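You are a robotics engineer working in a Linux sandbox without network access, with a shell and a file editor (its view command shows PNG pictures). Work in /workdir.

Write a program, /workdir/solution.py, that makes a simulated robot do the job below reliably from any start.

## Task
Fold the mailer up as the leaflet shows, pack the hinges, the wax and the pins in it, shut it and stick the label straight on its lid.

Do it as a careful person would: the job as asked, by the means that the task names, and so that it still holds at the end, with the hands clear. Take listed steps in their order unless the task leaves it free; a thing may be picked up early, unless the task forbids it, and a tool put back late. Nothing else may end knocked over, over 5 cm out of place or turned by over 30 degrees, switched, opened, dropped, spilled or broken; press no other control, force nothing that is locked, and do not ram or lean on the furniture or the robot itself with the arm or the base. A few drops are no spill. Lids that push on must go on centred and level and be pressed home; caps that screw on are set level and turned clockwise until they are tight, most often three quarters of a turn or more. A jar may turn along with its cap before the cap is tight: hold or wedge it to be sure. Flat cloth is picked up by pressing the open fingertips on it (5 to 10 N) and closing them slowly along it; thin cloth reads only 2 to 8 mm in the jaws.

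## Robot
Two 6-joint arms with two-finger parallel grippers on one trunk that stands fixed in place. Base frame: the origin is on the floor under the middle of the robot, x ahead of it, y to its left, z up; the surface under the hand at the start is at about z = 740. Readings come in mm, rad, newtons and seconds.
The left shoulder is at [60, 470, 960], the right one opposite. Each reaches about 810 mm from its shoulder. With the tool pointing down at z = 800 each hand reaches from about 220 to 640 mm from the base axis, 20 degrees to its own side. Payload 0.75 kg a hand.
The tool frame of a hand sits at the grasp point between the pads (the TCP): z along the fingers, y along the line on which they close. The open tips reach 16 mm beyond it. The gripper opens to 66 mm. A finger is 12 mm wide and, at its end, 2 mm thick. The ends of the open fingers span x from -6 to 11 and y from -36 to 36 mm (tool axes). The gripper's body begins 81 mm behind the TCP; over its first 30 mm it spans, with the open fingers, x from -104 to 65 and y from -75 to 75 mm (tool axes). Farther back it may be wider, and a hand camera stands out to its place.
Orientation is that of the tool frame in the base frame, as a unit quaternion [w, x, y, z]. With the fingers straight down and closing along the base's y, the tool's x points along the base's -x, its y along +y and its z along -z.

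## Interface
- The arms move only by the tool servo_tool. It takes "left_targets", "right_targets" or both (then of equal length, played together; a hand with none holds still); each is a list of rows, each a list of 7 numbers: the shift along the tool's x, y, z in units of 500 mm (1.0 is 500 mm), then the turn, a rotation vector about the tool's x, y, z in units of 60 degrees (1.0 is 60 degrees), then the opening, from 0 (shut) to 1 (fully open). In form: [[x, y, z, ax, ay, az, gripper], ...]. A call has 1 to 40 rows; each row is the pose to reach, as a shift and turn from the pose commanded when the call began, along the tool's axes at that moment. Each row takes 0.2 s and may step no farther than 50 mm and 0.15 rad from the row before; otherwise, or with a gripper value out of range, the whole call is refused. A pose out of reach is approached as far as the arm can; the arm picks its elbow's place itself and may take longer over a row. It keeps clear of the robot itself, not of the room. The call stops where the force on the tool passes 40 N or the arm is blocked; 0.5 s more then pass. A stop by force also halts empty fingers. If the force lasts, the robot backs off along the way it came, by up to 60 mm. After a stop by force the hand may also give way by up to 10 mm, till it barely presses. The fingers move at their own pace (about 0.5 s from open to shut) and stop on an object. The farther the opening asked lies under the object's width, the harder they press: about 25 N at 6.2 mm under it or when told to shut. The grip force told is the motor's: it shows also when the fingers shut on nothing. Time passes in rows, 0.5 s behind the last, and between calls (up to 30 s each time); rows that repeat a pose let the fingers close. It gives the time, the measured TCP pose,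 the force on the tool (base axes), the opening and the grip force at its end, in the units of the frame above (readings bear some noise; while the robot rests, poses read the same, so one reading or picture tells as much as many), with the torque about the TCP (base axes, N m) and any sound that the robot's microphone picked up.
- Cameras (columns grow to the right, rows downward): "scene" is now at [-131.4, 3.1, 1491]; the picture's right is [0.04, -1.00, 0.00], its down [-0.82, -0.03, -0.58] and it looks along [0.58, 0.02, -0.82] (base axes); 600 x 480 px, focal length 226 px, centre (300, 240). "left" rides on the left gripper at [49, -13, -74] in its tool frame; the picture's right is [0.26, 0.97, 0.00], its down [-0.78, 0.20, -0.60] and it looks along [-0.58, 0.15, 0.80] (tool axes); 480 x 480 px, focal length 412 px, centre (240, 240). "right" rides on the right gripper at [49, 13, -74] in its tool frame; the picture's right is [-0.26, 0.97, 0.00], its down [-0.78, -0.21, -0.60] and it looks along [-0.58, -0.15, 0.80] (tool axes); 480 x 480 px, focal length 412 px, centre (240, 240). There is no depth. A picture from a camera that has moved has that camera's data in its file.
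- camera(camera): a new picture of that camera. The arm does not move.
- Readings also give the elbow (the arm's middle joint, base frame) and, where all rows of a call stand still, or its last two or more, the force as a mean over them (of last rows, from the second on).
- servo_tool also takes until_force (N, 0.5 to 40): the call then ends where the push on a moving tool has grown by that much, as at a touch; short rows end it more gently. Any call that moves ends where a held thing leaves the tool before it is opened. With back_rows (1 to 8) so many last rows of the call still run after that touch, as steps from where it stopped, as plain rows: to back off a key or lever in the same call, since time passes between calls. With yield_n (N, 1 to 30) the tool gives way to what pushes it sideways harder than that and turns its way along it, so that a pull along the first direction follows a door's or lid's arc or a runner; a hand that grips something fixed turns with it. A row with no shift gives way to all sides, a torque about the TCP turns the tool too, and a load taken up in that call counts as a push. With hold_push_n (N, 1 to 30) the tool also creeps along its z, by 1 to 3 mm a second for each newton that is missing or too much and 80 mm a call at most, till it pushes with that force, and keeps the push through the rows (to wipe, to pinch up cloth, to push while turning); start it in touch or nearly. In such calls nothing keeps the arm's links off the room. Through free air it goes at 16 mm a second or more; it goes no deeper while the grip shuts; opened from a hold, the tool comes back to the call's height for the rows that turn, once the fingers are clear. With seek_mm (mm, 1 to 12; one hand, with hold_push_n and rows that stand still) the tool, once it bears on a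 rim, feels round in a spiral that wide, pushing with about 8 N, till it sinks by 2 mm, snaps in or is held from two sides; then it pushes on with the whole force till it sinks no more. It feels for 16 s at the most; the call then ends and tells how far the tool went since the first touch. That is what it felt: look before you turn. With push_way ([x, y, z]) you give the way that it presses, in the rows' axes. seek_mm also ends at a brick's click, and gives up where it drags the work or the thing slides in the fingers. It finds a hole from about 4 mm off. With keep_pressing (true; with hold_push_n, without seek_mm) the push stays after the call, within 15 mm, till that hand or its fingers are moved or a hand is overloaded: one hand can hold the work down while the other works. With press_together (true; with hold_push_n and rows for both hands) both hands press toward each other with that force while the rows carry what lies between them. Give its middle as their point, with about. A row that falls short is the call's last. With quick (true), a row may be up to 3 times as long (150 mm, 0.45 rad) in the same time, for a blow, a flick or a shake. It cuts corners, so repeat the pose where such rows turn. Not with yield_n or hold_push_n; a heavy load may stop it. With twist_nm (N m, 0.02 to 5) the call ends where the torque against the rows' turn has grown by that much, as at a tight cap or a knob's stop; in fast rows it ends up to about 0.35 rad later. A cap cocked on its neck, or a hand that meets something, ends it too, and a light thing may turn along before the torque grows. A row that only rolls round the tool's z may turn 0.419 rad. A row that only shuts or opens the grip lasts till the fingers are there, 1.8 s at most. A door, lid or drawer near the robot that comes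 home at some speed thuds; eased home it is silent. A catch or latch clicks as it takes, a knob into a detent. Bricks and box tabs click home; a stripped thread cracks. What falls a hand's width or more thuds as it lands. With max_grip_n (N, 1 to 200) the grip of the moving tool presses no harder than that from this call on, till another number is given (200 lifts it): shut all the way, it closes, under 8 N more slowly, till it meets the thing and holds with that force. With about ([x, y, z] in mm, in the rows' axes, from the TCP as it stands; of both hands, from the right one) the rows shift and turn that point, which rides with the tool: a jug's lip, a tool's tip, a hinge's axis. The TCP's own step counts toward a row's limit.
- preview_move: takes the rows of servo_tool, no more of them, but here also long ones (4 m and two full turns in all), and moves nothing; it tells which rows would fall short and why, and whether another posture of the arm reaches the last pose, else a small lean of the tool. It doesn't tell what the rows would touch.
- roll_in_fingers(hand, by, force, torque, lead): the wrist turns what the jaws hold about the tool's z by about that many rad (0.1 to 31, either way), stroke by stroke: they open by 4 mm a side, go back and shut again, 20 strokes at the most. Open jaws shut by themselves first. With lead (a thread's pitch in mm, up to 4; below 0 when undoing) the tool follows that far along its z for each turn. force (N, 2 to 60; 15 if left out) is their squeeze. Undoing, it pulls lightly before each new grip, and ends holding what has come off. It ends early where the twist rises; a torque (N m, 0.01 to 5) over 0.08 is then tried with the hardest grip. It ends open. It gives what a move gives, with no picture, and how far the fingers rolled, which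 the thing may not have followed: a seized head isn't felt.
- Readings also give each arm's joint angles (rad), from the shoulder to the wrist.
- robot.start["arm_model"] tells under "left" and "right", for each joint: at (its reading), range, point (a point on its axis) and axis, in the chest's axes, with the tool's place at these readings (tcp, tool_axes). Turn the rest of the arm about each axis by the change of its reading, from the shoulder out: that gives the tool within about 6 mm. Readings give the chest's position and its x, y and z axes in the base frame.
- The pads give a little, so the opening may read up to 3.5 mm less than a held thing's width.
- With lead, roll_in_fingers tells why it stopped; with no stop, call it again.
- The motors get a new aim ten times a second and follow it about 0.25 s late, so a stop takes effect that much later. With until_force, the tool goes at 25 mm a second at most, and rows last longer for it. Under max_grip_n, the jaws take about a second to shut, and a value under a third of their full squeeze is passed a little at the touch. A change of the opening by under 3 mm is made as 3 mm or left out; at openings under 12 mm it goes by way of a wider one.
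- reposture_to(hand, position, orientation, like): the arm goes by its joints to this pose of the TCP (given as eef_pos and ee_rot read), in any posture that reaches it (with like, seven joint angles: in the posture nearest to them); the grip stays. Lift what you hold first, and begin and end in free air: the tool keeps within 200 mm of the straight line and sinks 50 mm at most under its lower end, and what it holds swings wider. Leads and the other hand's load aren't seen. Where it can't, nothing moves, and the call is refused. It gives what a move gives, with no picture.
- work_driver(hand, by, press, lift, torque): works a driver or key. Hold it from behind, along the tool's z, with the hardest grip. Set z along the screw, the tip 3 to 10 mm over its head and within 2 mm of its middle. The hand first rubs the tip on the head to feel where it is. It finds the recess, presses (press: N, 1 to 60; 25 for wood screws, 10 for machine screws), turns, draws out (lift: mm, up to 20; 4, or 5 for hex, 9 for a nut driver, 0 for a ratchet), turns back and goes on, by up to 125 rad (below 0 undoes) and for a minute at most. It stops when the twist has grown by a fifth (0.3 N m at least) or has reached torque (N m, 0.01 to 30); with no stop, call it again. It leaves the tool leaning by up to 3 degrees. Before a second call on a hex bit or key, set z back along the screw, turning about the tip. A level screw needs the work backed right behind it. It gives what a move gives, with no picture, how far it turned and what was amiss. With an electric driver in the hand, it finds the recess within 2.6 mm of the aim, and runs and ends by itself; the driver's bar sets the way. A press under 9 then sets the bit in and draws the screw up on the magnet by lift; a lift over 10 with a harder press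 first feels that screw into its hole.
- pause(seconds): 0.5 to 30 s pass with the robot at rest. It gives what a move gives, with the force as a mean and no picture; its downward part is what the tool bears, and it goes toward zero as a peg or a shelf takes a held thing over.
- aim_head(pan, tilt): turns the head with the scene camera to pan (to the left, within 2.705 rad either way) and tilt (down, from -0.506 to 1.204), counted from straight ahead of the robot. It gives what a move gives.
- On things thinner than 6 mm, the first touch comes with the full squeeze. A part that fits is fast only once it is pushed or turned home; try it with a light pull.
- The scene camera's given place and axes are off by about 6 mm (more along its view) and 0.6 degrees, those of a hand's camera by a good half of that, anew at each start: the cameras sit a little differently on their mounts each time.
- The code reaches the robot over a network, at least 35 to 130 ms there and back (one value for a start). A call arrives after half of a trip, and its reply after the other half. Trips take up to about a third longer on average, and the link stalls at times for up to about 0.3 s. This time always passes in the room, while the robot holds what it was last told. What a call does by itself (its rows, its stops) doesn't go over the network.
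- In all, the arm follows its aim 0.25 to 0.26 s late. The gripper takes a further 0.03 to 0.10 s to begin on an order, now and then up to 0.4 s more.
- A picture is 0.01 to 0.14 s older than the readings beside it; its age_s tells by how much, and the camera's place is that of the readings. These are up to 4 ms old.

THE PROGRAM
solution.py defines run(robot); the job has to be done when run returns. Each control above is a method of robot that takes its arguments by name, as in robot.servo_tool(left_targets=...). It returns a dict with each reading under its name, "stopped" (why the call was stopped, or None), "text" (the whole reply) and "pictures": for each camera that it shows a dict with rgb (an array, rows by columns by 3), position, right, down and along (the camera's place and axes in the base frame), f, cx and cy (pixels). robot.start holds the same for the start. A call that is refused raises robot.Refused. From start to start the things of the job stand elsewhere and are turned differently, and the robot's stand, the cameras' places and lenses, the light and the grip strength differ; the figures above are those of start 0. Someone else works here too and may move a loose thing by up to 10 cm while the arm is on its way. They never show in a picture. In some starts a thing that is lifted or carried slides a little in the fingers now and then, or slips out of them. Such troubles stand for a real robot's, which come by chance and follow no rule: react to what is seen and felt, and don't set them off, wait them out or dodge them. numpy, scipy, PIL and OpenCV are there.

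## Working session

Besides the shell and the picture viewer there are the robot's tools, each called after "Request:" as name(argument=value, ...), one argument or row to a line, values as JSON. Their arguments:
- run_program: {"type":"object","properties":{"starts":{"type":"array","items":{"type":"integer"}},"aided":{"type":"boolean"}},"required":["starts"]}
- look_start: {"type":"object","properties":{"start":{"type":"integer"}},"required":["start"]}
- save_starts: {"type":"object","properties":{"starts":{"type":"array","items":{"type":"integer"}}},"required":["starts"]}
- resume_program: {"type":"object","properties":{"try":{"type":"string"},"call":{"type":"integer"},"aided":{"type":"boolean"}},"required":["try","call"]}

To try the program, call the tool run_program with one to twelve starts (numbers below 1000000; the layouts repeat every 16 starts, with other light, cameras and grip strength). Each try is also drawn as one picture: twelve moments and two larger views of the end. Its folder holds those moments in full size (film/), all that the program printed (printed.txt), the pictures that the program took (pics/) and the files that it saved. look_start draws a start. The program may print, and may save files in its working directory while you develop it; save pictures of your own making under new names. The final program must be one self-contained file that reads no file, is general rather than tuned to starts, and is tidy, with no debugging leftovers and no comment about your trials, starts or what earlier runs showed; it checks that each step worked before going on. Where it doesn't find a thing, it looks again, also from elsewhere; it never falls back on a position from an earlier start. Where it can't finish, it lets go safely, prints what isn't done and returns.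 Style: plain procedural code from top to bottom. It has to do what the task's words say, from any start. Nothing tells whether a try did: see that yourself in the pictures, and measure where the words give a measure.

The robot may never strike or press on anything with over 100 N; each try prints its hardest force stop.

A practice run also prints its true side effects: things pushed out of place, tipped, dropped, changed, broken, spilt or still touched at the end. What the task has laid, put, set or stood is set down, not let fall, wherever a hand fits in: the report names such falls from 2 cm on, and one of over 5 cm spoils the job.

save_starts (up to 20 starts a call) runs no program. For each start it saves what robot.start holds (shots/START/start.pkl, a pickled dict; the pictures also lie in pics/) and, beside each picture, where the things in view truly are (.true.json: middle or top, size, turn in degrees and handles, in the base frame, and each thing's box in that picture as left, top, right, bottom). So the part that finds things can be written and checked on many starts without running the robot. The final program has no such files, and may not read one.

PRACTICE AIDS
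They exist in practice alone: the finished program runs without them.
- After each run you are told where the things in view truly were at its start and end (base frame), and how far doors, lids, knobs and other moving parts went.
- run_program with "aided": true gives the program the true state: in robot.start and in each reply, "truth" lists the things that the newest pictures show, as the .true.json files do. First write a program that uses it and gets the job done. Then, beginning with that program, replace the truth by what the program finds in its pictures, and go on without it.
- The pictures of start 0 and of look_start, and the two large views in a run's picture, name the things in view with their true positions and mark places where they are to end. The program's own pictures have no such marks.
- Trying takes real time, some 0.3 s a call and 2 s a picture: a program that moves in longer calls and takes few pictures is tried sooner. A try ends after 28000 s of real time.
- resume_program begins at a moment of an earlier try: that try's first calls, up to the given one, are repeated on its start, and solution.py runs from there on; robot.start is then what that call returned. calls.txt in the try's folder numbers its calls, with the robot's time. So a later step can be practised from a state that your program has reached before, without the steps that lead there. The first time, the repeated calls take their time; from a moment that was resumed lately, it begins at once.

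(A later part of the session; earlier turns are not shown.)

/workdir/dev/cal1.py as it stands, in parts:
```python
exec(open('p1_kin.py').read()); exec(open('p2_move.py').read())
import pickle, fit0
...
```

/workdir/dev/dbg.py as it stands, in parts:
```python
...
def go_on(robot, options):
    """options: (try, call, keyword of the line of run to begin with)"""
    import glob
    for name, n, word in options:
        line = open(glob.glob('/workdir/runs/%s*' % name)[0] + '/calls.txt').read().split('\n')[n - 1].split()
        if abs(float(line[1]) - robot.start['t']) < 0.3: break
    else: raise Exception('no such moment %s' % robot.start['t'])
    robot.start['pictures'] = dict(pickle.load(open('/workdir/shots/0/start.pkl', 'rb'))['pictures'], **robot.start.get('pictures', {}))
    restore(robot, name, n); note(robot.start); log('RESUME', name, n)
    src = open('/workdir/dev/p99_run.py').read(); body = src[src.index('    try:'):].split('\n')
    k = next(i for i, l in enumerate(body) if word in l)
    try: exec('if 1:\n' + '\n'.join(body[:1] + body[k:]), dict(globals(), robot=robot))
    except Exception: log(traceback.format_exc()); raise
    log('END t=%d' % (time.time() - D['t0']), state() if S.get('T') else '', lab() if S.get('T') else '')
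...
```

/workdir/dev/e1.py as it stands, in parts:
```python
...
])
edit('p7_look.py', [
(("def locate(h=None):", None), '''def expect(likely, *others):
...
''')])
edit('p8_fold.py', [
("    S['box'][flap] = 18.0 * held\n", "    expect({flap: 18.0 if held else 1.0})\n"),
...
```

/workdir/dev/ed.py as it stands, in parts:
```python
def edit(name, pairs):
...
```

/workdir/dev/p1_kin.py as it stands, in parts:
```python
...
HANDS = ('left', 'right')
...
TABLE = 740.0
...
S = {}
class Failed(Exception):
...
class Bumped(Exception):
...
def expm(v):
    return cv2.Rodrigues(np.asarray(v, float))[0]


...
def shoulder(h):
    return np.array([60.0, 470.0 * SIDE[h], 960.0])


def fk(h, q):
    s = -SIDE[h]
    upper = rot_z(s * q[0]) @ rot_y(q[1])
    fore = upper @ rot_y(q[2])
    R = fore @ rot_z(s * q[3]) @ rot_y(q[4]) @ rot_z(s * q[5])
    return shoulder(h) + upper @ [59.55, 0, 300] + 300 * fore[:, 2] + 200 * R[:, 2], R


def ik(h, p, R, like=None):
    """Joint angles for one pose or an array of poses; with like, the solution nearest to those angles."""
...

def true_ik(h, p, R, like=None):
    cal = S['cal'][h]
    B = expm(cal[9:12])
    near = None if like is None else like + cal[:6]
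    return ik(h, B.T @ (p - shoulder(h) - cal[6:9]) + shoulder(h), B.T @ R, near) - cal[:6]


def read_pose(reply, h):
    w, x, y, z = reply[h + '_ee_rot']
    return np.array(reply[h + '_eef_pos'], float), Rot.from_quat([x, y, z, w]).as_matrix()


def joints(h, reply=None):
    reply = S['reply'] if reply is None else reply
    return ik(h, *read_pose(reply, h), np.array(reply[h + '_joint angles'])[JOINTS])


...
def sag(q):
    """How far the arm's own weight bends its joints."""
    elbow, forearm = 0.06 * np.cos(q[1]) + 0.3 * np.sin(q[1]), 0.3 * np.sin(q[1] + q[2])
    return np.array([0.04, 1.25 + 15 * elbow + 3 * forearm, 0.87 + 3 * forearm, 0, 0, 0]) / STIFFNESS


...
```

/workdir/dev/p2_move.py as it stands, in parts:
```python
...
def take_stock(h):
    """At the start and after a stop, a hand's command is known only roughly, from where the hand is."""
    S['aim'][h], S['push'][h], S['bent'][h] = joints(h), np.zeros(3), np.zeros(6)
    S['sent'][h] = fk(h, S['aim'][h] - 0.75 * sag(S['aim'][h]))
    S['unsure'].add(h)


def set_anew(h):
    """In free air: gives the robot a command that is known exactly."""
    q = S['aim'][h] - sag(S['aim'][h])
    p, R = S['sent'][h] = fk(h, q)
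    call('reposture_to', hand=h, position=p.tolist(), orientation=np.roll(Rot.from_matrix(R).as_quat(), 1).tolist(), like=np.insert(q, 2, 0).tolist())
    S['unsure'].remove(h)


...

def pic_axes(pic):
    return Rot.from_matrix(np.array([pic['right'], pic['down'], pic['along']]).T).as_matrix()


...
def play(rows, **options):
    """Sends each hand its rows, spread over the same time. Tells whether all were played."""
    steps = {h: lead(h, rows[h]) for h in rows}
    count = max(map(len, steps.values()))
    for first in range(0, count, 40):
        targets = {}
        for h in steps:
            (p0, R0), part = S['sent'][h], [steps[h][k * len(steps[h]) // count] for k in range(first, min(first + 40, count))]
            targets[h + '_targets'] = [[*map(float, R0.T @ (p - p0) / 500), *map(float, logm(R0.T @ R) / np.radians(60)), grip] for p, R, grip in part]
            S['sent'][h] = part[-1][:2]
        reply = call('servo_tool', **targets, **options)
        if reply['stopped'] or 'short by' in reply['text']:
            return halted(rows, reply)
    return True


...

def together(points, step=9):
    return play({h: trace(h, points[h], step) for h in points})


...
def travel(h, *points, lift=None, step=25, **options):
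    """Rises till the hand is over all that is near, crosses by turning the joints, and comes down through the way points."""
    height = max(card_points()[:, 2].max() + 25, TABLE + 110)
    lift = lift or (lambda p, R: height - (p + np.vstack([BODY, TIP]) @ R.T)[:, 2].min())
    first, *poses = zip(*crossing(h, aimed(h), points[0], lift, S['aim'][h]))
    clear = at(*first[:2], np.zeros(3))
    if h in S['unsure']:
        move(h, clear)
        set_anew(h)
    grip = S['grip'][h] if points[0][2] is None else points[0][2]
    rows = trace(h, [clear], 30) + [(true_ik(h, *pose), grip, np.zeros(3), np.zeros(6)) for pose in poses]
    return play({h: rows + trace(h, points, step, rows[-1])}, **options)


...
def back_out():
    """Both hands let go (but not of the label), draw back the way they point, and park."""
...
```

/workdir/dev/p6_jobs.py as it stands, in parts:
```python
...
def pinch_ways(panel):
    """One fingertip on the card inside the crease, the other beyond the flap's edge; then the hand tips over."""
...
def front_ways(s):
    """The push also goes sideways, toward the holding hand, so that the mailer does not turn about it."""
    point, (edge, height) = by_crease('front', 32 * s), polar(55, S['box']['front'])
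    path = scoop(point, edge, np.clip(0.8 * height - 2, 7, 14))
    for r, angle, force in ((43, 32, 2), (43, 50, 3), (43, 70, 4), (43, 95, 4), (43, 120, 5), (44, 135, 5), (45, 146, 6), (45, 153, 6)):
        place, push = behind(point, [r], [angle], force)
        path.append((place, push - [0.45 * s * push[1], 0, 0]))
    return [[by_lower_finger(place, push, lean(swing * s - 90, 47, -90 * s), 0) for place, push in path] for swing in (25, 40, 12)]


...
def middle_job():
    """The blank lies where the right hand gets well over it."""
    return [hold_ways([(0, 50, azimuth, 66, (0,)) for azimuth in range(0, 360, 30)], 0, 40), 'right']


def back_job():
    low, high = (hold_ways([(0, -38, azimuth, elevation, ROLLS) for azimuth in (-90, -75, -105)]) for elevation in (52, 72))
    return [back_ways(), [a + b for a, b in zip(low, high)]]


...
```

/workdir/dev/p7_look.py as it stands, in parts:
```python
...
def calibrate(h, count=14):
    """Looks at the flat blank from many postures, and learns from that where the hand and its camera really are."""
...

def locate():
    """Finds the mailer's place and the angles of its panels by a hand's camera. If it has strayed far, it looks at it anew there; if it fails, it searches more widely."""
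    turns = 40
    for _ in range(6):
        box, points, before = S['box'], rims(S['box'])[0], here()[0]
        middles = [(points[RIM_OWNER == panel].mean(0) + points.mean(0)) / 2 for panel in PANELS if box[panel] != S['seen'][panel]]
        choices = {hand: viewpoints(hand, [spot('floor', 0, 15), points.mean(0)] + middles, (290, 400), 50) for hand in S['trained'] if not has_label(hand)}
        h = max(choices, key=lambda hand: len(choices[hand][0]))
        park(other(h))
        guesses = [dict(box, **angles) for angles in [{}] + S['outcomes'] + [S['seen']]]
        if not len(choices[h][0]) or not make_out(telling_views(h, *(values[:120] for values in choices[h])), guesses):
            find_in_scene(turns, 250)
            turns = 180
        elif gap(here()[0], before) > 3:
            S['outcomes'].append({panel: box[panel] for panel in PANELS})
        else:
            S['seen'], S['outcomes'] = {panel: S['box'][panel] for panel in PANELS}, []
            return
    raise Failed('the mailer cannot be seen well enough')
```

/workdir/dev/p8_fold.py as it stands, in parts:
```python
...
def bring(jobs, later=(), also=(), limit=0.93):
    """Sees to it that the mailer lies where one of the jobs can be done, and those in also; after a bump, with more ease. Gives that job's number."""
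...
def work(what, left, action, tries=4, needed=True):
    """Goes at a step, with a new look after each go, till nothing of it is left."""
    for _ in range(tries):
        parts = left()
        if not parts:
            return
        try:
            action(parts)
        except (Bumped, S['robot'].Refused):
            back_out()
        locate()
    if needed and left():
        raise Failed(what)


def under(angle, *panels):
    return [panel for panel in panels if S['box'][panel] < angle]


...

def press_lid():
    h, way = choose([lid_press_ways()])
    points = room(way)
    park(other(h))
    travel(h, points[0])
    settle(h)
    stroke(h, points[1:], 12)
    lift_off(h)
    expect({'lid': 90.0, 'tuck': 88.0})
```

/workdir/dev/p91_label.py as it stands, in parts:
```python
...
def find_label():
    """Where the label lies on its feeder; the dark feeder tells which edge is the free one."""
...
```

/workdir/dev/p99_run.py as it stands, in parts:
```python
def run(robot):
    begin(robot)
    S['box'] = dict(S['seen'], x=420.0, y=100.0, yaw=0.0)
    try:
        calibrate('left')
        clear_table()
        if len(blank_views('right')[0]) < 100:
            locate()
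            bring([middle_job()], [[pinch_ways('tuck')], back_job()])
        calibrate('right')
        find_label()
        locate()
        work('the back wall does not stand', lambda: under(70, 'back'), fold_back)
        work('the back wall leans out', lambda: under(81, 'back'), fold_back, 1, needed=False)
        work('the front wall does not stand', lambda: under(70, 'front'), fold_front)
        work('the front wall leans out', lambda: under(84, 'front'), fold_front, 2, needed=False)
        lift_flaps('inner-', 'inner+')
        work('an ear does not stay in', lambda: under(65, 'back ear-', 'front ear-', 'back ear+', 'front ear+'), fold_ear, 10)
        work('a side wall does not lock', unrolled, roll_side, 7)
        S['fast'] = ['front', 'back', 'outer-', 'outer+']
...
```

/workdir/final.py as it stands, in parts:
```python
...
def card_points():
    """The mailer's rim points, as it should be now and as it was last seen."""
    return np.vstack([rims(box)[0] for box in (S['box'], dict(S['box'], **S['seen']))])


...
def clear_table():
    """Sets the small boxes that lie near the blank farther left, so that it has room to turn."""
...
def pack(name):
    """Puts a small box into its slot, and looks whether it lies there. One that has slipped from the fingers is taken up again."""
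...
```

```bash
cd /workdir/dev; cat p90_pack.py p91_label.py; cat ed.py
```

```text
SLOTS = {'wax': 0, 'hinges': -45, 'pins': 46}


def item_searches(name):
    """Where to look for a small box: where it was last, where the scene camera shows its colour, in the mailer, then all over."""
    if name in S['items']:
        yield S['items'][name][0][:2]
    for h in HANDS:
        park(h)
    yield from item_spots(look('scene'), name)
    yield here()[0, :2]
    yield from (np.array([x, y]) for y in (430, 580, 280, 130) for x in (320, 450, 580))


def find_item(name):
    """Finds a small box by the left hand's camera from straight above it."""
    park('right')
    for target in item_searches(name):
        for _ in range(3):
            item, miss = item_in(look_down('left', np.r_[target, TABLE + 20], 260), name)
            if item is None:
                break
            if miss < 3.2 + 3 * in_mailer(item) and np.linalg.norm(item[0][:2] - target) < 45:
                S['items'][name] = item
                return item
            target = item[0][:2]
    raise Failed('the %s cannot be found' % name)


def grasp_at(place, size, R):
    """The fingertips round a small box, with the tool turned by R in the box's own frame."""
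    return at([*place[:2], TABLE + place[3] + size[2] - 12], rot_z(place[2]) @ R, grip=(size[1] + 18) / 66)


def ease(*points):
    return max(strain('left', np.array([p, p + 70 * UP]), np.array([R, R]), heights=False) for p, R, *_ in points)


def low_over(size):
    """A rule for travel that carries a small box no higher than the things on the way ask for."""
    heights, points = S['heights'].copy(), rims(S['box'])[0]
    column, row = np.round(cells(points)).astype(int).T
    np.maximum.at(heights, (row, column), points[:, 2] - TABLE)
    heights = cv2.dilate(np.maximum(heights, 26), disk(10))
    parts = np.vstack([BODY, [(x, y, 30 + size[2] - 26) for x in (-40, 0, 40) for y in (-20, 20)]])
    return lambda p, R: (TABLE + 16 + height_at(p + parts @ R.T, heights) - (p + parts @ R.T)[:, 2]).max()


def lowest_stops(size, grasp, target):
    """Stops on the way to a slot that keep a small box low, and their price: it goes round the raised lid, not over it, and comes in over the front wall."""
    u, v, _ = placed('floor')[0].T
    slot, lift = in_box_frame(target[0] + target[1] @ TIP)[0], low_over(size)
    starts = [grasp, shifted(grasp, 40 * UP + 110 * unit((shoulder('left') - grasp[0]) * [1, 1, 0]))]
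    fronts = [shifted(target, 68 * UP - back * v) for back in (120, 90, 60, 0)]
    corners = [shifted(target, (side - slot) * u + along * v + 40 * UP) for side in (-230, -170, 170, 230) for along in (-120, -50, 20, 90)]
    points, last = starts + corners + fronts, len(starts + corners)

    @lru_cache(None)
    def price(a, b):
        p, R, _ = crossing('left', points[a], points[b], lift)
        return (np.maximum(p[:, 2] - target[0][2], 45) ** 3).sum() * (1 + 99 * (strain('left', p, R, heights=False) > 1))

    ways = [first + corner + [front] for first in ([0], [0, 1]) for corner in [[]] + [[k] for k in range(2, last)] for front in range(last, len(points))]
    total, way = min((sum(map(price, way, way[1:])), way) for way in ways)
    return total, [points[k] for k in way[1:]]


def shift_item(name, item, grasp, stops, target):
    """Takes a small box by some stops to a way point, and tells whether it set it down there. Where it has been moved or is lost, the hand just rises."""
    h, size = 'left', item[1]

    def held():
        return abs(S['reply'][h + '_gripper_width'] - size[1]) < 6

    travel(h, shifted(grasp, 45 * UP))
    settle(h)
    view, top = look(h), item_corners(*item)[:4]
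    inside = project(view, np.vstack([top.mean(0), 0.6 * top.mean(0) + 0.4 * top]))
    if np.nanmean(sample(item_mask(view, name, 50).astype(np.float32), inside)) < 0.7:
        return False
    move(h, grasp, step=10)
    settle(h)
    jaws(h, 0, 18)
    for stop in stops:
        if held():
            travel(h, with_grip(stop, 0), lift=low_over(size))
    for height, step in ((stops[-1][0][2] - target[0][2], 20), (28, 9), (0, 7)):
        settle(h)
        if held():
            move(h, with_grip(shifted(target, height * UP), 0), step=step)
    set_down, S['items'][name] = held(), (np.r_[where(h)[:2], item[0][2] + np.arctan2(*(aimed(h)[1] @ grasp[1].T)[1::-1, 0]), 0], size)
    jaws(h, size[1] + 5)
    move(h, at(where(h) + 75 * UP, aimed(h)[1]), step=10)
    return set_down


def draw_nearer(item):
    """Presses the fingertips on a small box that cannot be taken where it lies, and drags it toward the middle of the hand's reach."""
    top = item_corners(*item)[:4].mean(0)
    x, y, _ = shoulder('left') - top
    R = lean(np.degrees(np.arctan2(y, x)), np.interp(np.hypot(x, y), (400, 620), (85, 52)), 180)
    drag({'left': [at(top + k * np.sign(np.hypot(x, y) - 400) * unit([x, y, 0]), R, np.array([6.0, 0, 16]), 0) for k in range(0, 91, 15)]})


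def set_aside(name, item):
    """Sets a small box down on a free spot at the left, if there is one."""
    for h in HANDS:
        park(h)
    map_things(look('scene'))
    reach, (place, size) = np.hypot(MAP_X - 60, MAP_Y - 470), item
    free = (cv2.erode(S['free'] * S['table'], disk(15)) > 0) & (reach > 270) & (reach < 520) & (MAP_Y > 480)
    if free.any():
        k = np.where(free, np.minimum(MAP_Y, 640) - 0.4 * np.abs(MAP_X - 400), -np.inf).argmax()
        turns = [(rot_z(half) @ turn([0, 1, 0], pitch) @ DOWN, abs(pitch) / 100) for half in (0, np.pi) for pitch in (0, -15, 15, -30, 30)]
        R, _ = min(turns, key=lambda option: max(ease(grasp_at(place, size, option[0])), 0.5) + option[1])
        targets = [(grasp_at((MAP_X.flat[k], MAP_Y.flat[k], yaw, 0), size, R), abs(np.sin(yaw)) / 2) for yaw in np.radians(range(0, 360, 15))]
        target, _ = min(targets, key=lambda option: max(ease(option[0]), 0.6) + option[1] + 9 * (ease(option[0]) > 0.95))
        if ease(grasp_at(place, size, R), target) < 1:
            shift_item(name, item, grasp_at(place, size, R), [shifted(target, 40 * UP)], target)
        elif not in_mailer(item):
            draw_nearer(item)


def clear_table():
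    """Sets the small boxes that lie near the blank farther left, so that it has room to turn."""
    for name in ITEMS:
        find_item(name)
    for name in sorted(ITEMS, key=lambda name: -S['items'][name][0][1]):
        for _ in range(3):
            if S['items'][name][0][1] < 470:
                set_aside(name, S['items'][name])
                find_item(name)


def slot_ways(name, size):
    """A small box in the jaws, set down across the mailer's floor."""
    return [[at([SLOTS[name], 2, size[2] - 10], lean(-90, elevation, roll), grip=0)] for elevation, roll in ((90, 0), (80, 0), (70, 0), (70, 180))]


def pack_job():
    """The left hand reaches all slots, and the air before the front wall."""
    return [[sum(ways, [shifted(ways[0][0], [0, -120, 70])]) for ways in zip(*[slot_ways(name, ITEMS[name]) for name in SLOTS])], 'left']


def packed(name):
    corners = in_box_frame(item_corners(*S['items'][name]))
    return abs(corners[:, 0].mean() - SLOTS[name]) < 10 and np.abs(corners[:, 1]).max() < 55


def pack(name):
    """Puts a small box into its slot, and looks whether it lies there. One that has slipped from the fingers is taken up again."""
    set_down = False
    for tries in range(8):
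        place, size = item = find_item(name)
        if packed(name) and (set_down or tries > 5):
            return
        if tries:
            locate()
        bring([pack_job()], [tuck_job(), shut_job(), label_job()])
        pairs = [(grasp_at(place, size, rot_z(half) @ way[0][1]), room(way)[0]) for way in slot_ways(name, size) for half in (-np.pi / 2, np.pi / 2)]
        pairs = [pair for pair in pairs if ease(*pair) < 0.85] or [min(pairs, key=lambda pair: ease(*pair))]
        plans = [(ease(*pair), [shifted(pair[1], 30 * UP)]) if in_mailer(item) else lowest_stops(size, *pair) for pair in pairs]
        (grasp, target), (_, stops) = min(zip(pairs, plans), key=lambda option: option[1][0] * (1 + max(ease(*option[0]), 0.5)))
        try:
            park('right')
            set_down = shift_item(name, item, grasp, stops, target) if ease(grasp) < 1 else set_aside(name, item)
        except (Bumped, S['robot'].Refused):
            set_down = False
            back_out()
    raise Failed('the %s could not be packed' % name)


LABEL = np.array([(-45, -35, 0), (45, -35, 0), (45, 35, 0), (-45, 35, 0)], float)
LABEL_SPOT = np.array([20, 1.75, 56.5])


def snap(view, image, corners, spread, reaches):
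    """Shifts and turns the corners of a convex thing till its outline lies where the image falls off. Also gives the share of the outline found."""
    middle, x = corners.mean(0), np.zeros(6)

    def moved(x):
        return middle + (corners - middle) @ expm(x[3:] * np.radians(spread[3:])).T + x[:3] * spread[:3]

    for reach in reaches:
        ends = cv2.convexHull(project(view, moved(x)).astype(np.float32), returnPoints=False).ravel()
        a, b, t = np.repeat(ends, 16), np.repeat(np.roll(ends, -1), 16), np.tile(np.linspace(0.08, 0.92, 16), len(ends))[:, None]

        def outline(x):
            pixels = project(view, moved(x))
            return pixels[a] + t * (pixels[b] - pixels[a]), pixels[b] - pixels[a]

        points, along = outline(x)
        n, steps = along[:, ::-1] * [1, -1] / np.linalg.norm(along, axis=1, keepdims=True), np.arange(-reach - 1.5, reach + 1.6, 0.5)
        line = sample(image, points[:, None] + n[:, None] * steps[:, None])
        drop = np.nan_to_num(line[:, :-6] - line[:, 6:])
        target, found = points + n * steps[3 + drop.argmax(1)][:, None], drop.max(1) > 0.15
        fit = least_squares(lambda x: np.r_[((outline(x)[0] - target) * n).sum(1)[found], x], x, loss='cauchy', f_scale=max(reach / 5, 0.7), max_nfev=20)
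        x = fit.x
    return moved(x), (np.abs(fit.fun[:-6]) < 1.5).sum() / len(a)


def whiteness(view):
    """How light the darkest colour is, with print closed over."""
    return cv2.morphologyEx(np.log(view['rgb'].min(2)), cv2.MORPH_CLOSE, disk(1 if view['name'] == 'scene' else 9))


def peel_way(azimuth, roll, corner, first, last):
    """The jaws take a free corner of the label and turn it back over the feeder's edge, since it only peels at a wide angle."""
    stages = [(a, a, 7 + a / 50) for a in np.linspace(first, last, 7)] + [(last, 116, 15), (last, 116, 24), (70, 105, 60), (55, 95, 100)]
    way = [at([corner, -11 - radius * np.cos(np.radians(a)), 72 + radius * np.sin(np.radians(a))], lean(azimuth, 0, roll, -tilt), grip=0) for tilt, a, radius in stages]
    return [backed(way[0], 35)] + way


def lay_way(azimuth, roll, corner):
    """The label in the jaws slopes down to its far edge, and lies flat once the fingertips are near the lid."""
    askew = max(abs(azimuth + 90) - 30, 0)
    return [at(LABEL_SPOT + [corner, -18, lift + askew / 6], lean(azimuth, 0, roll, -22 - askew / 5), grip=0) for lift in (52, 8)]


def label_grips():
    """The ways in which the right hand can peel the label off the feeder, with their prices."""
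    grips, bulk, S['bulk'] = {}, S['bulk'], 0 * S['bulk']
    for azimuth in range(-150, -29, 15):
        for roll in ROLLS:
            for corner in (-35, 35):
                for first, last in ((28, 110), (42, 110), (28, 97), (42, 97)):
                    way, grip = peel_way(azimuth, roll, corner, first, last), (azimuth, roll, corner)
                    worst = strain_at('right', way, S['label'][None])[0]
                    if worst < 0.95 and (azimuth + 90) * corner > -1200:
                        grips[grip] = min(grips.get(grip, (9,)), (max(worst, 0.5) + (110 - last) / 25 + first / 200 + abs(azimuth + 90) / 300, first, last))
    S['bulk'] = bulk
    best = min(grips.values(), default=(0,))[0]
    return {grip: price for grip, price in grips.items() if price[0] < best + 0.45}


def on_label(spots, azimuth, elevation, roll):
    """The shut fingertips on points of the label, as it is to lie on the lid."""
    return sum(hold_ways([(*LABEL_SPOT[:2] + place, azimuth, elevation, [roll]) for place in spots], 0, 56), [])


@lru_cache(None)
def tack_ways(grip):
    """The left hand presses on the label's middle and its far corners, clear of the right hand that still holds it."""
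    spots, laying = [(0, 12), (-grip[2], 25), (grip[2], 26)], lay_way(*grip)[1]
    ways = [on_label(spots, grip[0] + 180 + swing, elevation, roll) for swing in (0, 25, -25, 50, -50) for elevation in (55, 68) for roll in ROLLS]
    gaps = [min(hands_apart(point, laying) for point in way) for way in ways]
    return [way for way, room_left in zip(ways, gaps) if room_left >= min(15, max(gaps))]


def lay_job(grip, leeway=11):
    """The label may sit askew in the jaws, so the hand needs leeway to turn about it."""
    above, (p, R, *rest) = lay_way(*grip)
    return [[[above] + [(LABEL_SPOT + M @ (p - LABEL_SPOT), M @ R, *rest) for M in rot_z(np.radians([-leeway, leeway]))]], tack_ways(grip), 'right']


def label_job(leeway=0):
    """Since the shut mailer can still be shifted, though not turned, the steps before need not plan for the leeway."""
    return tuple(lay_job(grip, leeway) for grip in S['label_grips'])


def white_patch(view, height, near, within):
    """The place and the turn (give or take a half turn) of the label-sized white patch that lies at a height near a point."""
    white = from_above(view, whiteness(view), height)
    white = np.where(np.hypot(MAP_X - near[0], MAP_Y - near[1]) < within, white, 0)
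    count, blobs, stats, middles = cv2.connectedComponentsWithStats(cv2.morphologyEx((white > white.max() - 0.25).astype(np.uint8), cv2.MORPH_OPEN, disk(1)))
    for k in sorted(range(1, count), key=lambda k: abs(stats[k, 4] * CELL ** 2 - 6300)):
        (x, y), (a, b), angle = cv2.minAreaRect(np.c_[MAP_X[blobs == k], MAP_Y[blobs == k]].astype(np.float32))
        if 65 < max(a, b) < 115 and 45 < min(a, b) < 90:
            return np.array([x, y, np.radians(angle + 90 * (a < b))])


def find_label():
    """Where the label lies on its feeder; the dark feeder tells which edge is the free one."""
    for h in HANDS:
        park(h)
    rough = white_patch(look('scene'), 75, (420, -260), 230)
    for target in ([] if rough is None else [rough[:2]] * 2) + [(x, y) for y in (-230, -330) for x in (420, 320, 520)]:
        view = look_down('right', np.r_[target, TABLE + 75], 230)
        place = white_patch(view, 75, target, 130)
        if place is not None:
            sides = [np.nanmean(sample(view['light'], project(view, np.array([(u, v, 75) for u in (-30, 0, 30)]) @ rot_z(place[2]).T + [*place[:2], TABLE]))) for v in (-50, 50)]
            corners = LABEL @ rot_z(place[2] + np.pi * (sides[0] < sides[1])).T + [*place[:2], TABLE + 75]
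            corners, share = snap(view, whiteness(view), corners, np.array([20, 20, 3, 0.5, 0.5, 15]), (14, 7, 3))
            along = corners[1] + corners[2] - corners[0] - corners[3]
            if share > 0.5:
                S['label'] = np.r_[corners.mean(0)[:2], np.arctan2(along[1], along[0])]
                S['label_grips'] = label_grips()
                return
    raise Failed('the label cannot be found on its feeder')


def on_feeder(view):
    """Whether the label's white still hides the dark feeder."""
    bed = np.array([(u, v, 75) for u in range(-30, 31, 10) for v in (5, 15, 25)]) @ rot_z(S['label'][2]).T + [*S['label'][:2], TABLE]
    return np.mean(sample(whiteness(view), project(view, bed), 0) > np.log(view['level'])) > 0.5


def peel_label(grip):
    """Peels the label off, and tells whether it has left the feeder."""
    h, (_, first, last), feeder = 'right', S['label_grips'][grip], dict(zip(('x', 'y', 'yaw'), S['label']))
    points = room(peel_way(*grip, first, last), feeder)
    park(other(h))
    travel(h, with_grip(points[0], 40))
    settle(h)
    move(h, with_grip(points[1], 40), step=6)
    settle(h)
    jaws(h, 0)
    move(h, *points[2:], step=5)
    return not on_feeder(look(h))


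def refit(view):
    """Corrects the mailer's place from one close view."""
    new_place()
    add_fit(fit_view(view, S['box'], (8, 4, 3)), 30, 0.3)


def label_on_lid(lift=0.0):
    M, origin = placed('floor')
    return origin + (LABEL + LABEL_SPOT + lift * UP) @ M.T


def label_error(corners):
    """How far a flat label's middle is from its spot on the lid, and by what angle it is askew."""
    M, origin = placed('floor')
    along = M.T @ (corners[1] + corners[2] - corners[0] - corners[3])
    return (corners.mean(0) - origin - M @ LABEL_SPOT) * [1, 1, 0], np.degrees(np.arctan2(along[1], along[0]))


def lay_label(grip):
    """The right hand lays the label on the lid and steers it straight under the left hand's camera."""
    h, g, (azimuth, roll, corner) = 'right', 'left', grip
    above, down = room(lay_way(*grip))
    travel(h, shifted(above, 30 * UP), above)
    settle(h)
    look_down(g, room([at(LABEL_SPOT + [0, 20, 5], DOWN, np.zeros(3))])[0][0], 240)
    held, height, lid = (LABEL - [corner, -18, 0]) @ lean(azimuth, 0, roll) + TIP, (down[0] + down[1] @ TIP)[2], label_on_lid()[0, 2]
    for k in range(9):
        view, (p, R), tip = look(g), true_fk(h, joints(h)), where(h)
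        refit(view)
        corners = p + held @ R.T
        if k:
            corners[:, 2] = np.interp(LABEL[:, 1], (-35, 35), (1.3 * tip[2] - 0.3 * lid, lid))
        found, share = snap(view, whiteness(view), corners, np.array([6, 6, 2, 4, 3, 10] if k else [6, 6, 3, 8, 8, 10]), (30, 16, 8, 4, 3))
        corners = found if share > 0.4 else corners
        held = (corners - p) @ R
        flat = tip + (corners - tip) @ expm(np.cross(unit(np.cross(corners[1] - corners[0], corners[3] - corners[0])), UP)).T
        # Tacking draws the label a little toward the hand that holds it.
        off, skew = label_error(flat - 3 * placed('floor')[0][:, 1])
        if k > 1 and np.linalg.norm(off) < 4 and abs(skew) < 0.7:
            break
        straight, middle, (p, R) = turn(UP, -skew), flat.mean(0), aimed(h)
        goal = np.r_[(middle - off + straight @ (tip - middle))[:2], height]
        try:
            move(h, *[at(goal + lift * UP, straight @ R) for lift in ((30, 0) if k == 0 else (0,))], step=4)
            settle(h)
        except Bumped:
            height = max(height, where(h)[2]) + 5
            move(h, at([*goal[:2], height + 3], straight @ R), step=4)
        if k == 0:
            held = (label_on_lid() - aimed(h)[0]) @ aimed(h)[1]
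        elif where(h)[2] > height + 9:
            raise Bumped('the hand does not get down to the lid')


def tack_label(grip):
    """The left fingertips tack the label at three points and stay on it, while the right ones slip off its corner."""
    h, g = 'right', 'left'
    middle, *corners = room(choose(lay_job(grip))[2])
    press_on(g, middle, 10)
    for last, point in zip([middle] + corners, corners + [middle]):
        move(g, shifted(last, 10 * UP), shifted(point, 10 * UP), step=8)
        move(g, point, *[with_push(point, -10 * UP)] * 3, step=5)
    jaws(h, 8)
    p, R = aimed(h)
    move(h, at(p - 45 * R[:, 2], R, np.zeros(3)), step=5)
    lift_off(g)


def press_label():
    """Presses the label on with the fingertips, spot by spot from the middle outward; strokes would drag the light box along."""
    h, way = choose([[on_label(LABEL[:, :2], azimuth, elevation, roll) for azimuth in range(0, 360, 45) for elevation in (80, 64) for roll in ROLLS]])
    _, R, _, _, tip = way[0]

    def over(u, v, lift=0, force=0):
        return room([at(LABEL_SPOT + [u, v, lift], R, tip, 0, -force * UP)])[0]

    park(other(h))
    travel(h, over(0, 0, 10))
    for u in sorted(np.linspace(-39, 39, 9), key=abs):
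        move(h, over(u, -31, 9), step=15)
        settle(h)
        dabs = [over(u, v, lift, force) for v in np.linspace(-31, 31, 9) for lift, force in ((8, 0), (0, 4), (0, 7), (0, 7), (8, 0))]
        move(h, *dabs, over(u, 31, 10), step=12)
    lift_off(h)


def label_seen():
    """How far the label on the lid is off its spot and askew, or None if it isn't there."""
    park('right')
    view = look_down('left', label_on_lid().mean(0), 260)
    refit(view)
    corners, share = snap(view, whiteness(view), label_on_lid(-1), np.array([15, 15, 1.5, 1, 1, 10]), (30, 16, 8, 4, 3))
    return label_error(corners) if share > 0.5 else None


def put_label_on():
    """Takes the label from the feeder, unless it is in the hand already, and tacks it on the lid."""
    for h in HANDS:
        park(h)
    if not has_label('right') or on_feeder(look('scene')):
        S['label_grip'] = None
        find_label()
        bring([label_job(11)], limit=0.8)
        grip = min(S['label_grips'], key=lambda grip: S['label_grips'][grip][0] + max(job_strain(lay_job(grip), here())[0], 0.5) ** 3)
        if not peel_label(grip):
            return
        S['label_grip'] = grip
    else:
        bring([lay_job(S['label_grip'])])
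    lay_label(S['label_grip'])
    tack_label(S['label_grip'])


def went_well(action):
    try:
        action()
        return True
    except (Bumped, S['robot'].Refused):
        back_out()
        locate()
        return False


def stick_label():
    for _ in range(4):
        went_well(put_label_on)
        if label_seen():
            break
    else:
        raise Failed('the label could not be laid on the lid')
    S['label_grip'] = None
    if not any(went_well(press_label) for _ in range(3)):
        raise Failed('the label could not be pressed on')
    error = label_seen()
    if error is None or abs(error[1]) > 4:
        raise Failed('the label does not lie straight on the lid')
def edit(name, pairs):
    s = open('/workdir/dev/' + name).read()
    for a, b in pairs:
        if isinstance(a, tuple):
            i = s.index(a[0]); j = s.index(a[1], i) if a[1] else len(s); s = s[:i] + b + s[j:]
        else:
            assert a in s, (name, a); s = s.replace(a, b)
    open('/workdir/dev/' + name, 'w').write(s)
```

```bash
cd /workdir; awk '$1>=1177 && $1<=1215' runs/125_start87/log.txt | cut -c1-200; echo; awk '$1>=845 && $1<=862' runs/122_start63/log.txt | cut -c1-200; echo;  awk '$1>=1175 && $1<=1195' runs/122_start65/log.txt | cut -c1-200; echo; awk '$1>=1550 && $1<=1558' runs/122_start75/log.txt | cut -c1-200; sed -n '1198,1204p' runs/125_start87/calls.txt
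```

```text
1177   item wax [365.6  59.2] 20 (array([1.6, 2.2]), 0, [743.0, 763.0], 0) [-0.1  2.9]
1177  PACK hinges t=3957
1179    item? hinges 2.6
1179   item hinges [524.7 583.4] 26 (array([-0.3,  0.4]), 0, [740.0, 766.0], 0) 
1179   shift hinges 0.00 0.00 [340.4  96.5 773.5] [-403.  301.   68.] [-230.  -50.   72.] [-45. -60. 100.]
1189    grip l 43.5 15.8
1191    ! None ["left hand out of reach, approached as far as the arm can: row 28 (row 28: the arm would meet the robot's body; short by 7.0 mm and 0.052 rad)"]
1202     ! stopped in row 1 (left hand): the force on the tool passed its limit at 40 N (the readings are from after the stop); the commanded pose is now the measured one []
1205    item? hinges 2.5
1205   item hinges [340.3  96.4] 26 (array([0.3, 1.4]), 0, [743.0, 769.0], 0) [-45.   -0.2]
1205  PACK pins t=4015
1207   item pins [400.3 487.9] 24 (array([0.3, 0.9]), 1, [740.0, 764.0], 0) 
1207   shift pins 0.34 0.72 [386.3  17.9 771.5] [-230.  -50.   70.] [ 46. -60.  98.]

 857    ! stopped in row 1 (left hand): the force on the tool passed its limit at 40 N (the readings are from after the stop); the commanded pose is now the measured one []
 857    X together stopped in row 1 (left hand): the force on the tool passed its limit at 40 N (the readings are from after the stop); the commanded pose is now the measured one
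 857    X stroke stopped in row 1 (left hand): the force on the tool passed its limit at 40 N (the readings are from after the stop); the commanded pose is now the measured one
 857   X roll_side stopped in row 1 (left hand): the force on the tool passed its limit at 40 N (the readings are from after the stop); the commanded pose is now the measured one
 857  BACK_OUT t=2449

1179  seen l [-0.6  0.3  0.5] 2 (350 56 -55) front:90 back:90 lid:-36 tuck:16 i-:93 w-:92 i+:86 w+:88 
1179  PACK wax t=3262
1181    item? wax 2.7
1181   item wax [563.4 502.7] 20 (array([-1.6,  1.7]), 0, [740.0, 760.0], 0) 
1181   shift wax 0.75 0.13 [348.1  55.4 767.2] [-299.  337.   62.] [-170.   18.   66.] [  -0. -122.   94.]
1188    ! stopped in row 1 (left hand): the force on the tool passed its limit at 40 N (the readings are from after the stop); the commanded pose is now the measured one []
1188    X settle stopped in row 1 (left hand): the force on the tool passed its limit at 40 N (the readings are from after the stop); the commanded pose is now the measured one
1188    X shift_item stopped in row 1 (left hand): the force on the tool passed its limit at 40 N (the readings are from after the stop); the commanded pose is now the measured one
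1188   BACK_OUT t=3280
1195   item wax [580.1 501.6] 20 (array([-1.9,  1.6]), 1, [740.0, 760.0], 0) 

1553   snap share 0.15625
1553   label off [ 0.7 -3.8  0. ] -0.1 ('label', array([-71.9,  72.3,  31. ]), -180, 120)
1555   ! stopped in row 1 (right hand): the force on the tool passed its limit at 40 N (the readings are from after the stop); the commanded pose is now the measured one []
1555   X settle stopped in row 1 (right hand): the force on the tool passed its limit at 40 N (the readings are from after the stop); the commanded pose is now the measured one
1557   snap share 0.3125
1557   label off [ 0.5 -5.4  0. ] 0.3 ('label', array([-65.7,  68.7,  32. ]), -180, 114)
1198 3097.7 s servo_tool
1199 3098.4 s servo_tool
1200 3100.1 s servo_tool
1201 3101.4 s servo_tool
1202 3102.2 s servo_tool
1203 3104.3 s servo_tool
1204 3108.8 s servo_tool
```

```bash
cd /workdir; for r in runs/119_* runs/122_* runs/125_*; do if grep -q Done $r/printed.txt; then echo $r $(grep -B1 -E "PRESS_LID|STICK_LABEL" $r/log.txt | grep seen | grep -oE "lid.-?[0-9]+ tuck.[0-9]+|\|.*" | tr '\n' ' ') $(grep END $r/log.txt | cut -c10-200); fi; done; grep -n "call(" dev/p*.py | cut -c1-150
```

```text
runs/119_start44 lid:90 tuck:89 | tuck+11 lid:91 tuck:88 t=4386 (376 14 -44) front:89 back:91 lid:92 tuck:88 i-:93 w-?93 i+:89 w+:93 ('label', array([20.8, -1.6, 56. ]), 0, 3)
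runs/119_start45 lid:87 tuck:92 lid:91 tuck:88 | w--15 t=4235 (391 8 -135) front:89 back:91 lid:92 tuck:88 i-:96 w-:93 i+:99 w+:89 ('label', array([ 19.1, -13.4, 55. ]), -4, 3)
runs/119_start46 lid:88 tuck:91 | tuck+11 w++7 lid:91 tuck:88 | w++9 t=4946 (376 42 49) front:89 back:91 lid:91 tuck:88 i-:94 w-:89 i+:90 w+:95 ('label', array([20.3, 1.6, 56. ]), 1, 3)
runs/119_start48 lid:89 tuck:90 | tuck+11 lid:90 tuck:89 | tuck-6 t=4257 (374 6 -46) front:89 back:91 lid:92 tuck:88 i-:90 w-:93 i+:92 w+:93 ('label', array([19.5, -1.6, 56. ]), 0, 3)
runs/119_start49 lid:87 tuck:93 | tuck+8 lid:91 tuck:88 t=4235 (345 50 -52) front:89 back:91 lid:92 tuck:88 i-:89 w-?93 i+:89 w+:89 ('label', array([19.8, -1.3, 56. ]), -2, 3)
runs/119_start54 lid:90 tuck:90 | w-+12 w++9 lid:91 tuck:88 | tuck-5 w-+12 w++9 t=4543 (378 6 -40) front:89 back:91 lid:92 tuck:88 i-:96 w-?92 i+:92 w+:92 ('label', array([17.2, 2.1, 56. ]), -1, 3)
runs/119_start57 lid:89 tuck:91 | tuck+13 w--14 lid:91 tuck:89 | w-+7 w++6 t=4746 (402 48 -36) front:89 back:91 lid:92 tuck:88 i-:86 w-?89 i+:94 w+:90 ('label', array([17.7, -6.2, 56. ]), 0, 3)
runs/119_start58 lid:89 tuck:91 lid:91 tuck:88 | tuck-6 t=4526 (390 64 -119) front:89 back:91 lid:92 tuck:88 i-:94 w-:95 i+:86 w+:96 ('label', array([19.6, -3.6, 56. ]), 1, 3)
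runs/119_start59 lid:91 tuck:88 | tuck-6 lid:92 tuck:88 t=4288 (389 65 -127) front:89 back:91 lid:92 tuck:88 i-:94 w-:89 i+:92 w+:92 ('label', array([ 18.6, -14.8, 55. ]), 1, 3)
runs/122_start61 lid:86 tuck:93 | tuck+11 lid:91 tuck:89 | tuck-6 w--6 t=4002 (339 51 -50) front:89 back:91 lid:92 tuck:88 i-:97 w-?92 i+:92 w+:89 ('label', array([18.6, -1.2, 56. ]), 0, 3)
runs/122_start65 lid:86 tuck:93 | w-+5 lid:91 tuck:88 | tuck-5 w-+5 t=4348 (466 155 -120) front:89 back:91 lid:92 tuck:88 i-:93 w-:92 i+:86 w+:89 ('label', array([13.3, 2.9, 56. ]), 4, 3)
runs/122_start66 lid:88 tuck:92 lid:91 tuck:88 t=4020 (424 8 52) front:89 back:91 lid:91 tuck:88 i-:93 w-:91 i+:90 w+:92 ('label', array([18.1, 2. , 56. ]), 0, 3)
runs/122_start67 lid:88 tuck:92 | tuck+15 w-+7 lid:90 tuck:89 | tuck-7 w-+9 t=4066 (375 14 -37) front:89 back:91 lid:92 tuck:88 i-:93 w-:92 i+:90 w+:92 ('label', array([18.5, 2.1, 56. ]), 0, 3)
runs/122_start69 lid:87 tuck:92 lid:91 tuck:88 t=3963 (422 16 44) front:89 back:91 lid:91 tuck:88 i-:97 w-:91 i+:91 w+:89 ('label', array([21.5, 1.5, 56. ]), 0, 3)
runs/122_start71 lid:86 tuck:93 lid:91 tuck:88 t=4024 (380 26 51) front:89 back:91 lid:91 tuck:88 i-:93 w-:89 i+:92 w+:89 ('label', array([19.2, 3.2, 56. ]), 0, 3)
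runs/122_start73 lid:88 tuck:91 | tuck+6 lid:91 tuck:89 t=4592 (374 52 52) front:89 back:91 lid:91 tuck:88 i-:94 w-:93 i+:91 w+:94 ('label', array([18.8, -0.4, 56. ]), 0, 3)
runs/122_start74 lid:88 tuck:92 lid:91 tuck:88 t=4180 (390 48 59) front:89 back:91 lid:91 tuck:88 i-:97 w-:91 i+:90 w+:91 ('label', array([19.8, 1.8, 56. ]), -1, 3)
runs/125_start100 lid:84 tuck:95 | tuck-5 lid:91 tuck:88 | tuck+5 w++8 t=5069 (370 120 45) front:89 back:91 lid:91 tuck:88 i-:91 w-:92 i+:90 w+:89 ('label', array([19.8, 3. , 56. ]), -1, 3)
runs/125_start104 lid:88 tuck:92 | tuck-7 lid:89 tuck:90 | tuck-6 w-+7 w++6 t=5564 (436 76 -76) front:89 back:91 lid:92 tuck:88 i-:86 w-:94 i+:92 w+:95 ('label', array([20.5, 1.5, 56. ]), 0, 3)
runs/125_start76 lid:90 tuck:90 | tuck-7 w--5 lid:92 tuck:88 | tuck-6 w--12 t=4666 (462 72 -33) front:89 back:91 lid:92 tuck:88 i-:93 w-:89 i+:92 w+:90 ('label', array([21.4, 3.7, 56. ]), 0, 3)
runs/125_start78 lid:87 tuck:93 | w++8 lid:91 tuck:88 | w-+5 w++10 t=4670 (372 38 53) front:89 back:91 lid:91 tuck:88 i-:94 w-:95 i+:90 w+:94 ('label', array([19.7, 0.5, 56. ]), -1, 3)
runs/125_start80 lid:90 tuck:90 | tuck+6 lid:91 tuck:89 | w-+7 t=4865 (422 160 -41) front:89 back:91 lid:92 tuck:88 i-:92 w-?91 i+:93 w+:91 ('label', array([18.2, 2.7, 56. ]), -2, 3)
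runs/125_start87 lid:86 tuck:94 lid:91 tuck:88 t=4920 (382 23 52) front:89 back:91 lid:92 tuck:88 i-:93 w-:93 i+:90 w+:93 ('label', array([19.1, 1.6, 56. ]), 0, 3)
runs/125_start88 lid:89 tuck:91 | tuck+5 lid:91 tuck:89 | w+-18 t=5626 (440 153 -64) front:89 back:91 lid:92 tuck:88 i-:95 w-:89 i+:96 w+:89 ('label', array([15. , -1.1, 56. ]), 3, 3)
runs/125_start91 lid:88 tuck:91 | tuck-7 w++7 lid:91 tuck:88 | lid+6 tuck-6 w++7 t=5295 (368 74 -43) front:89 back:91 lid:92 tuck:88 i-:90 w-:92 i+:89 w+:93 ('label', array([19. , -2.8, 56. ]), 0, 3)
runs/125_start95 lid:90 tuck:90 | w-+7 lid:91 tuck:88 | tuck+6 w-+11 t=4996 (408 94 52) front:89 back:91 lid:91 tuck:88 i-:92 w-:93 i+:96 w+:93 ('label', array([20. , 0.5, 56. ]), 0, 3)
dev/p2_move.py:27:    call('reposture_to', hand=h, position=p.tolist(), orientation=np.roll(Rot.from_matrix(R).as_quat(), 1).tolist(), like=np.insert(
dev/p2_move.py:31:def call(tool, **arguments):
dev/p2_move.py:100:        reply = call('servo_tool', **targets, **options)
dev/p2_move.py:144:    return call('servo_tool', **{h + '_targets': [[0, 0, 0, 0, 0, 0, width / 66]]}, max_grip_n=force)[h + '_gripper_width']
dev/p2_move.py:148:    call('pause', seconds=seconds)
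```

```bash
cd /workdir/dev; mkdir -p bak125; cp p*.py dbg.py bak125/; grep -n "def look" -A14 p40_see.py | head -30; python - <<'E'
from ed import edit
edit('p1_kin.py', [
(("def true_ik", "def read_pose"), '''def true_ik(h, p, R, like=None):
    """The joint readings for a real pose. One that is too far is drawn in, since a straight elbow sticks."""
    cal = S['cal'][h]
    B = expm(cal[9:12])
    p, R, near = B.T @ (p - shoulder(h) - cal[6:9]), B.T @ R, None if like is None else like + cal[:6]
    wrist = p - 200 * R[:, 2]
    return ik(h, shoulder(h) + p - wrist * max(1 - 600 / np.linalg.norm(wrist), 0), R, near) - cal[:6]


'''),
])
edit('p2_move.py', [
(("def set_anew", "def pic_axes"), '''def set_anew(h, q):
    """In free air: gives the robot a command that is known exactly."""
    S['unsure'].remove(h)
    S['aim'][h], q = q, q - sag(q)
    p, R = S['sent'][h] = fk(h, q)
    call('reposture_to', hand=h, position=p.tolist(), orientation=np.roll(Rot.from_matrix(R).as_quat(), 1).tolist(), like=np.insert(q, 2, 0).tolist())


def call(tool, **arguments):
    """Uses one of the robot's controls, keeps its readings and counts the clicks that were heard. Tells whether it ran to its end."""
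    reply = S['reply'] = getattr(S['robot'], tool)(**arguments)
    S['clicks'] += reply['text'].count('click')
    stop, short = reply['stopped'] or '', 'short by' in reply['text']
    for h in HANDS if stop or short else ():
        if h + '_targets' in arguments or h + ' hand' in stop:
            take_stock(h)
        elif stop:
            S['unsure'].add(h)
    return not (stop or short)


'''),
(("        reply = call('servo_tool', **targets", "def together"), '''        if not call('servo_tool', **targets, **options):
            stop = S['reply']['stopped'] or ''
            if 'limit' in stop or 'blocked' in stop:
                raise Bumped(stop)
            return False
    return True


'''),
('''    """Sends each hand its rows, spread over the same time. Tells whether all were played."""''', '''    """Sends each hand its rows, spread over the same time. Tells whether all were played; a stop by force is a bump."""'''),
("""    return call('servo_tool', **{h + '_targets': [[0, 0, 0, 0, 0, 0, width / 66]]}, max_grip_n=force)[h + '_gripper_width']""",
 """    call('servo_tool', **{h + '_targets': [[0, 0, 0, 0, 0, 0, width / 66]]}, max_grip_n=force)
    return S['reply'][h + '_gripper_width']"""),
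("""    height = max(card_points()[:, 2].max() + 25, TABLE + 110)
    lift = lift""", """    # An overload can change a hand's command without a stop being told.
    if np.linalg.norm(fk(h, joints(h))[0] - fk(h, S['aim'][h])[0]) > 6.5:
        take_stock(h)
    height = max(card_points()[:, 2].max() + 25, TABLE + 110)
    lift = lift"""),
("        set_anew(h)\n", "        set_anew(h, true_ik(h, *first[:2], S['aim'][h]))\n"),
("""            except (Bumped, S['robot'].Refused):
                pass
""", """            except (Bumped, S['robot'].Refused):
                pass


def went_well(action, *arguments):
    \"\"\"After a bump, both hands back out.\"\"\"
    try:
        action(*arguments)
        return True
    except (Bumped, S['robot'].Refused):
        back_out()
        return False
"""),
])
edit('p7_look.py', [
("def locate():", "def look_over():"),
("""    raise Failed('the mailer cannot be seen well enough')""", """    raise Failed('the mailer cannot be seen well enough')


def locate():
    if not any(went_well(look_over) for _ in range(3)):
        raise Failed('a hand keeps bumping into something')


def insist(action, *arguments):
    \"\"\"Goes at a thing anew after a bump.\"\"\"
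    for _ in range(3):
        if went_well(action, *arguments):
            return
        if S['trained']:
            locate()
    raise Failed('a hand keeps bumping into something')"""),
])
edit('p8_fold.py', [
("""        try:
            action(parts)
        except (Bumped, S['robot'].Refused):
            back_out()
        locate()
""", """        went_well(action, parts)
        locate()
"""),
("def press_lid():", "def press_lid(_=None):"),
])
edit('p91_label.py', [
(("def went_well", "def stick_label"), ""),
("""        went_well(put_label_on)
""", """        if not went_well(put_label_on):
            locate()
"""),
("""    if not any(went_well(press_label) for _ in range(3)):
        raise Failed('the label could not be pressed on')
""", """    insist(press_label)
"""),
])
edit('p99_run.py', [
("""        calibrate('left')
        clear_table()
""", """        insist(calibrate, 'left')
        insist(clear_table)
"""),
("""            bring([middle_job()], [[pinch_ways('tuck')], back_job()])
        calibrate('right')
        find_label()
""", """            insist(bring, [middle_job()], [[pinch_ways('tuck')], back_job()])
        insist(calibrate, 'right')
        insist(find_label)
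"""),
("            pack(name)\n", "            insist(pack, name)\n"),
("""        press_lid()
        locate()
""", """        insist(press_lid)
        locate()
        work('the lid does not go home', lambda: under(82, 'lid'), press_lid, 2)
"""),
])
edit('p6_jobs.py', [("((43, 32, 2), (43, 50, 3), (43, 70, 4),", "((39, 32, 2), (38, 50, 3), (40, 70, 4),")])
E
grep -n "call(" p*.py | cut -c1-140
```

```text
13:def look(name):
14-    pic = S['robot'].camera(camera=name)['pictures'][name]
15-    rgb = cv2.GaussianBlur(np.asarray(pic['rgb'], np.float32), (0, 0), 0.7) + 4
16-    return prepared(dict(name=name, rgb=rgb, f=pic['f'], centre=np.array([pic['cx'], pic['cy']]) - 0.5,
17-                         given=(np.array(pic['position']), pic_axes(pic)), joints=joints(name) if name in HANDS else None))
18-
19-
20-def prepared(view):
21-    """Adds the camera's real pose, and each pixel's lightness, redness, blueness and brownness, on a scale from the table's green to the card's brown."""
22-    name = view['name']
23-    view['eye'], view['axes'] = camera_pose(view, S['cal'][name])
24-    view['light'], tint = view['rgb'].mean(2), np.log(view['rgb'][..., ::2] / view['rgb'][..., 1:2])
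25-    light = from_above(view, view['light'])
26-    near = (np.abs(MAP_X - 480) < 200) & (np.abs(MAP_Y - 130) < 560) & (light > 70)
27-    above, view['level'] = from_above(view, tint)[near], np.median(light[near]) if near.any() else 130
p2_move.py:28:    call('reposture_to', hand=h, position=p.tolist(), orientation=np.roll(Rot.from_matrix(R).as_quat(), 1).tolist(), like=np.i
p2_move.py:31:def call(tool, **arguments):
p2_move.py:106:        if not call('servo_tool', **targets, **options):
p2_move.py:139:    call('servo_tool', **{h + '_targets': [[0, 0, 0, 0, 0, 0, width / 66]]}, max_grip_n=force)
p2_move.py:144:    call('pause', seconds=seconds)
```

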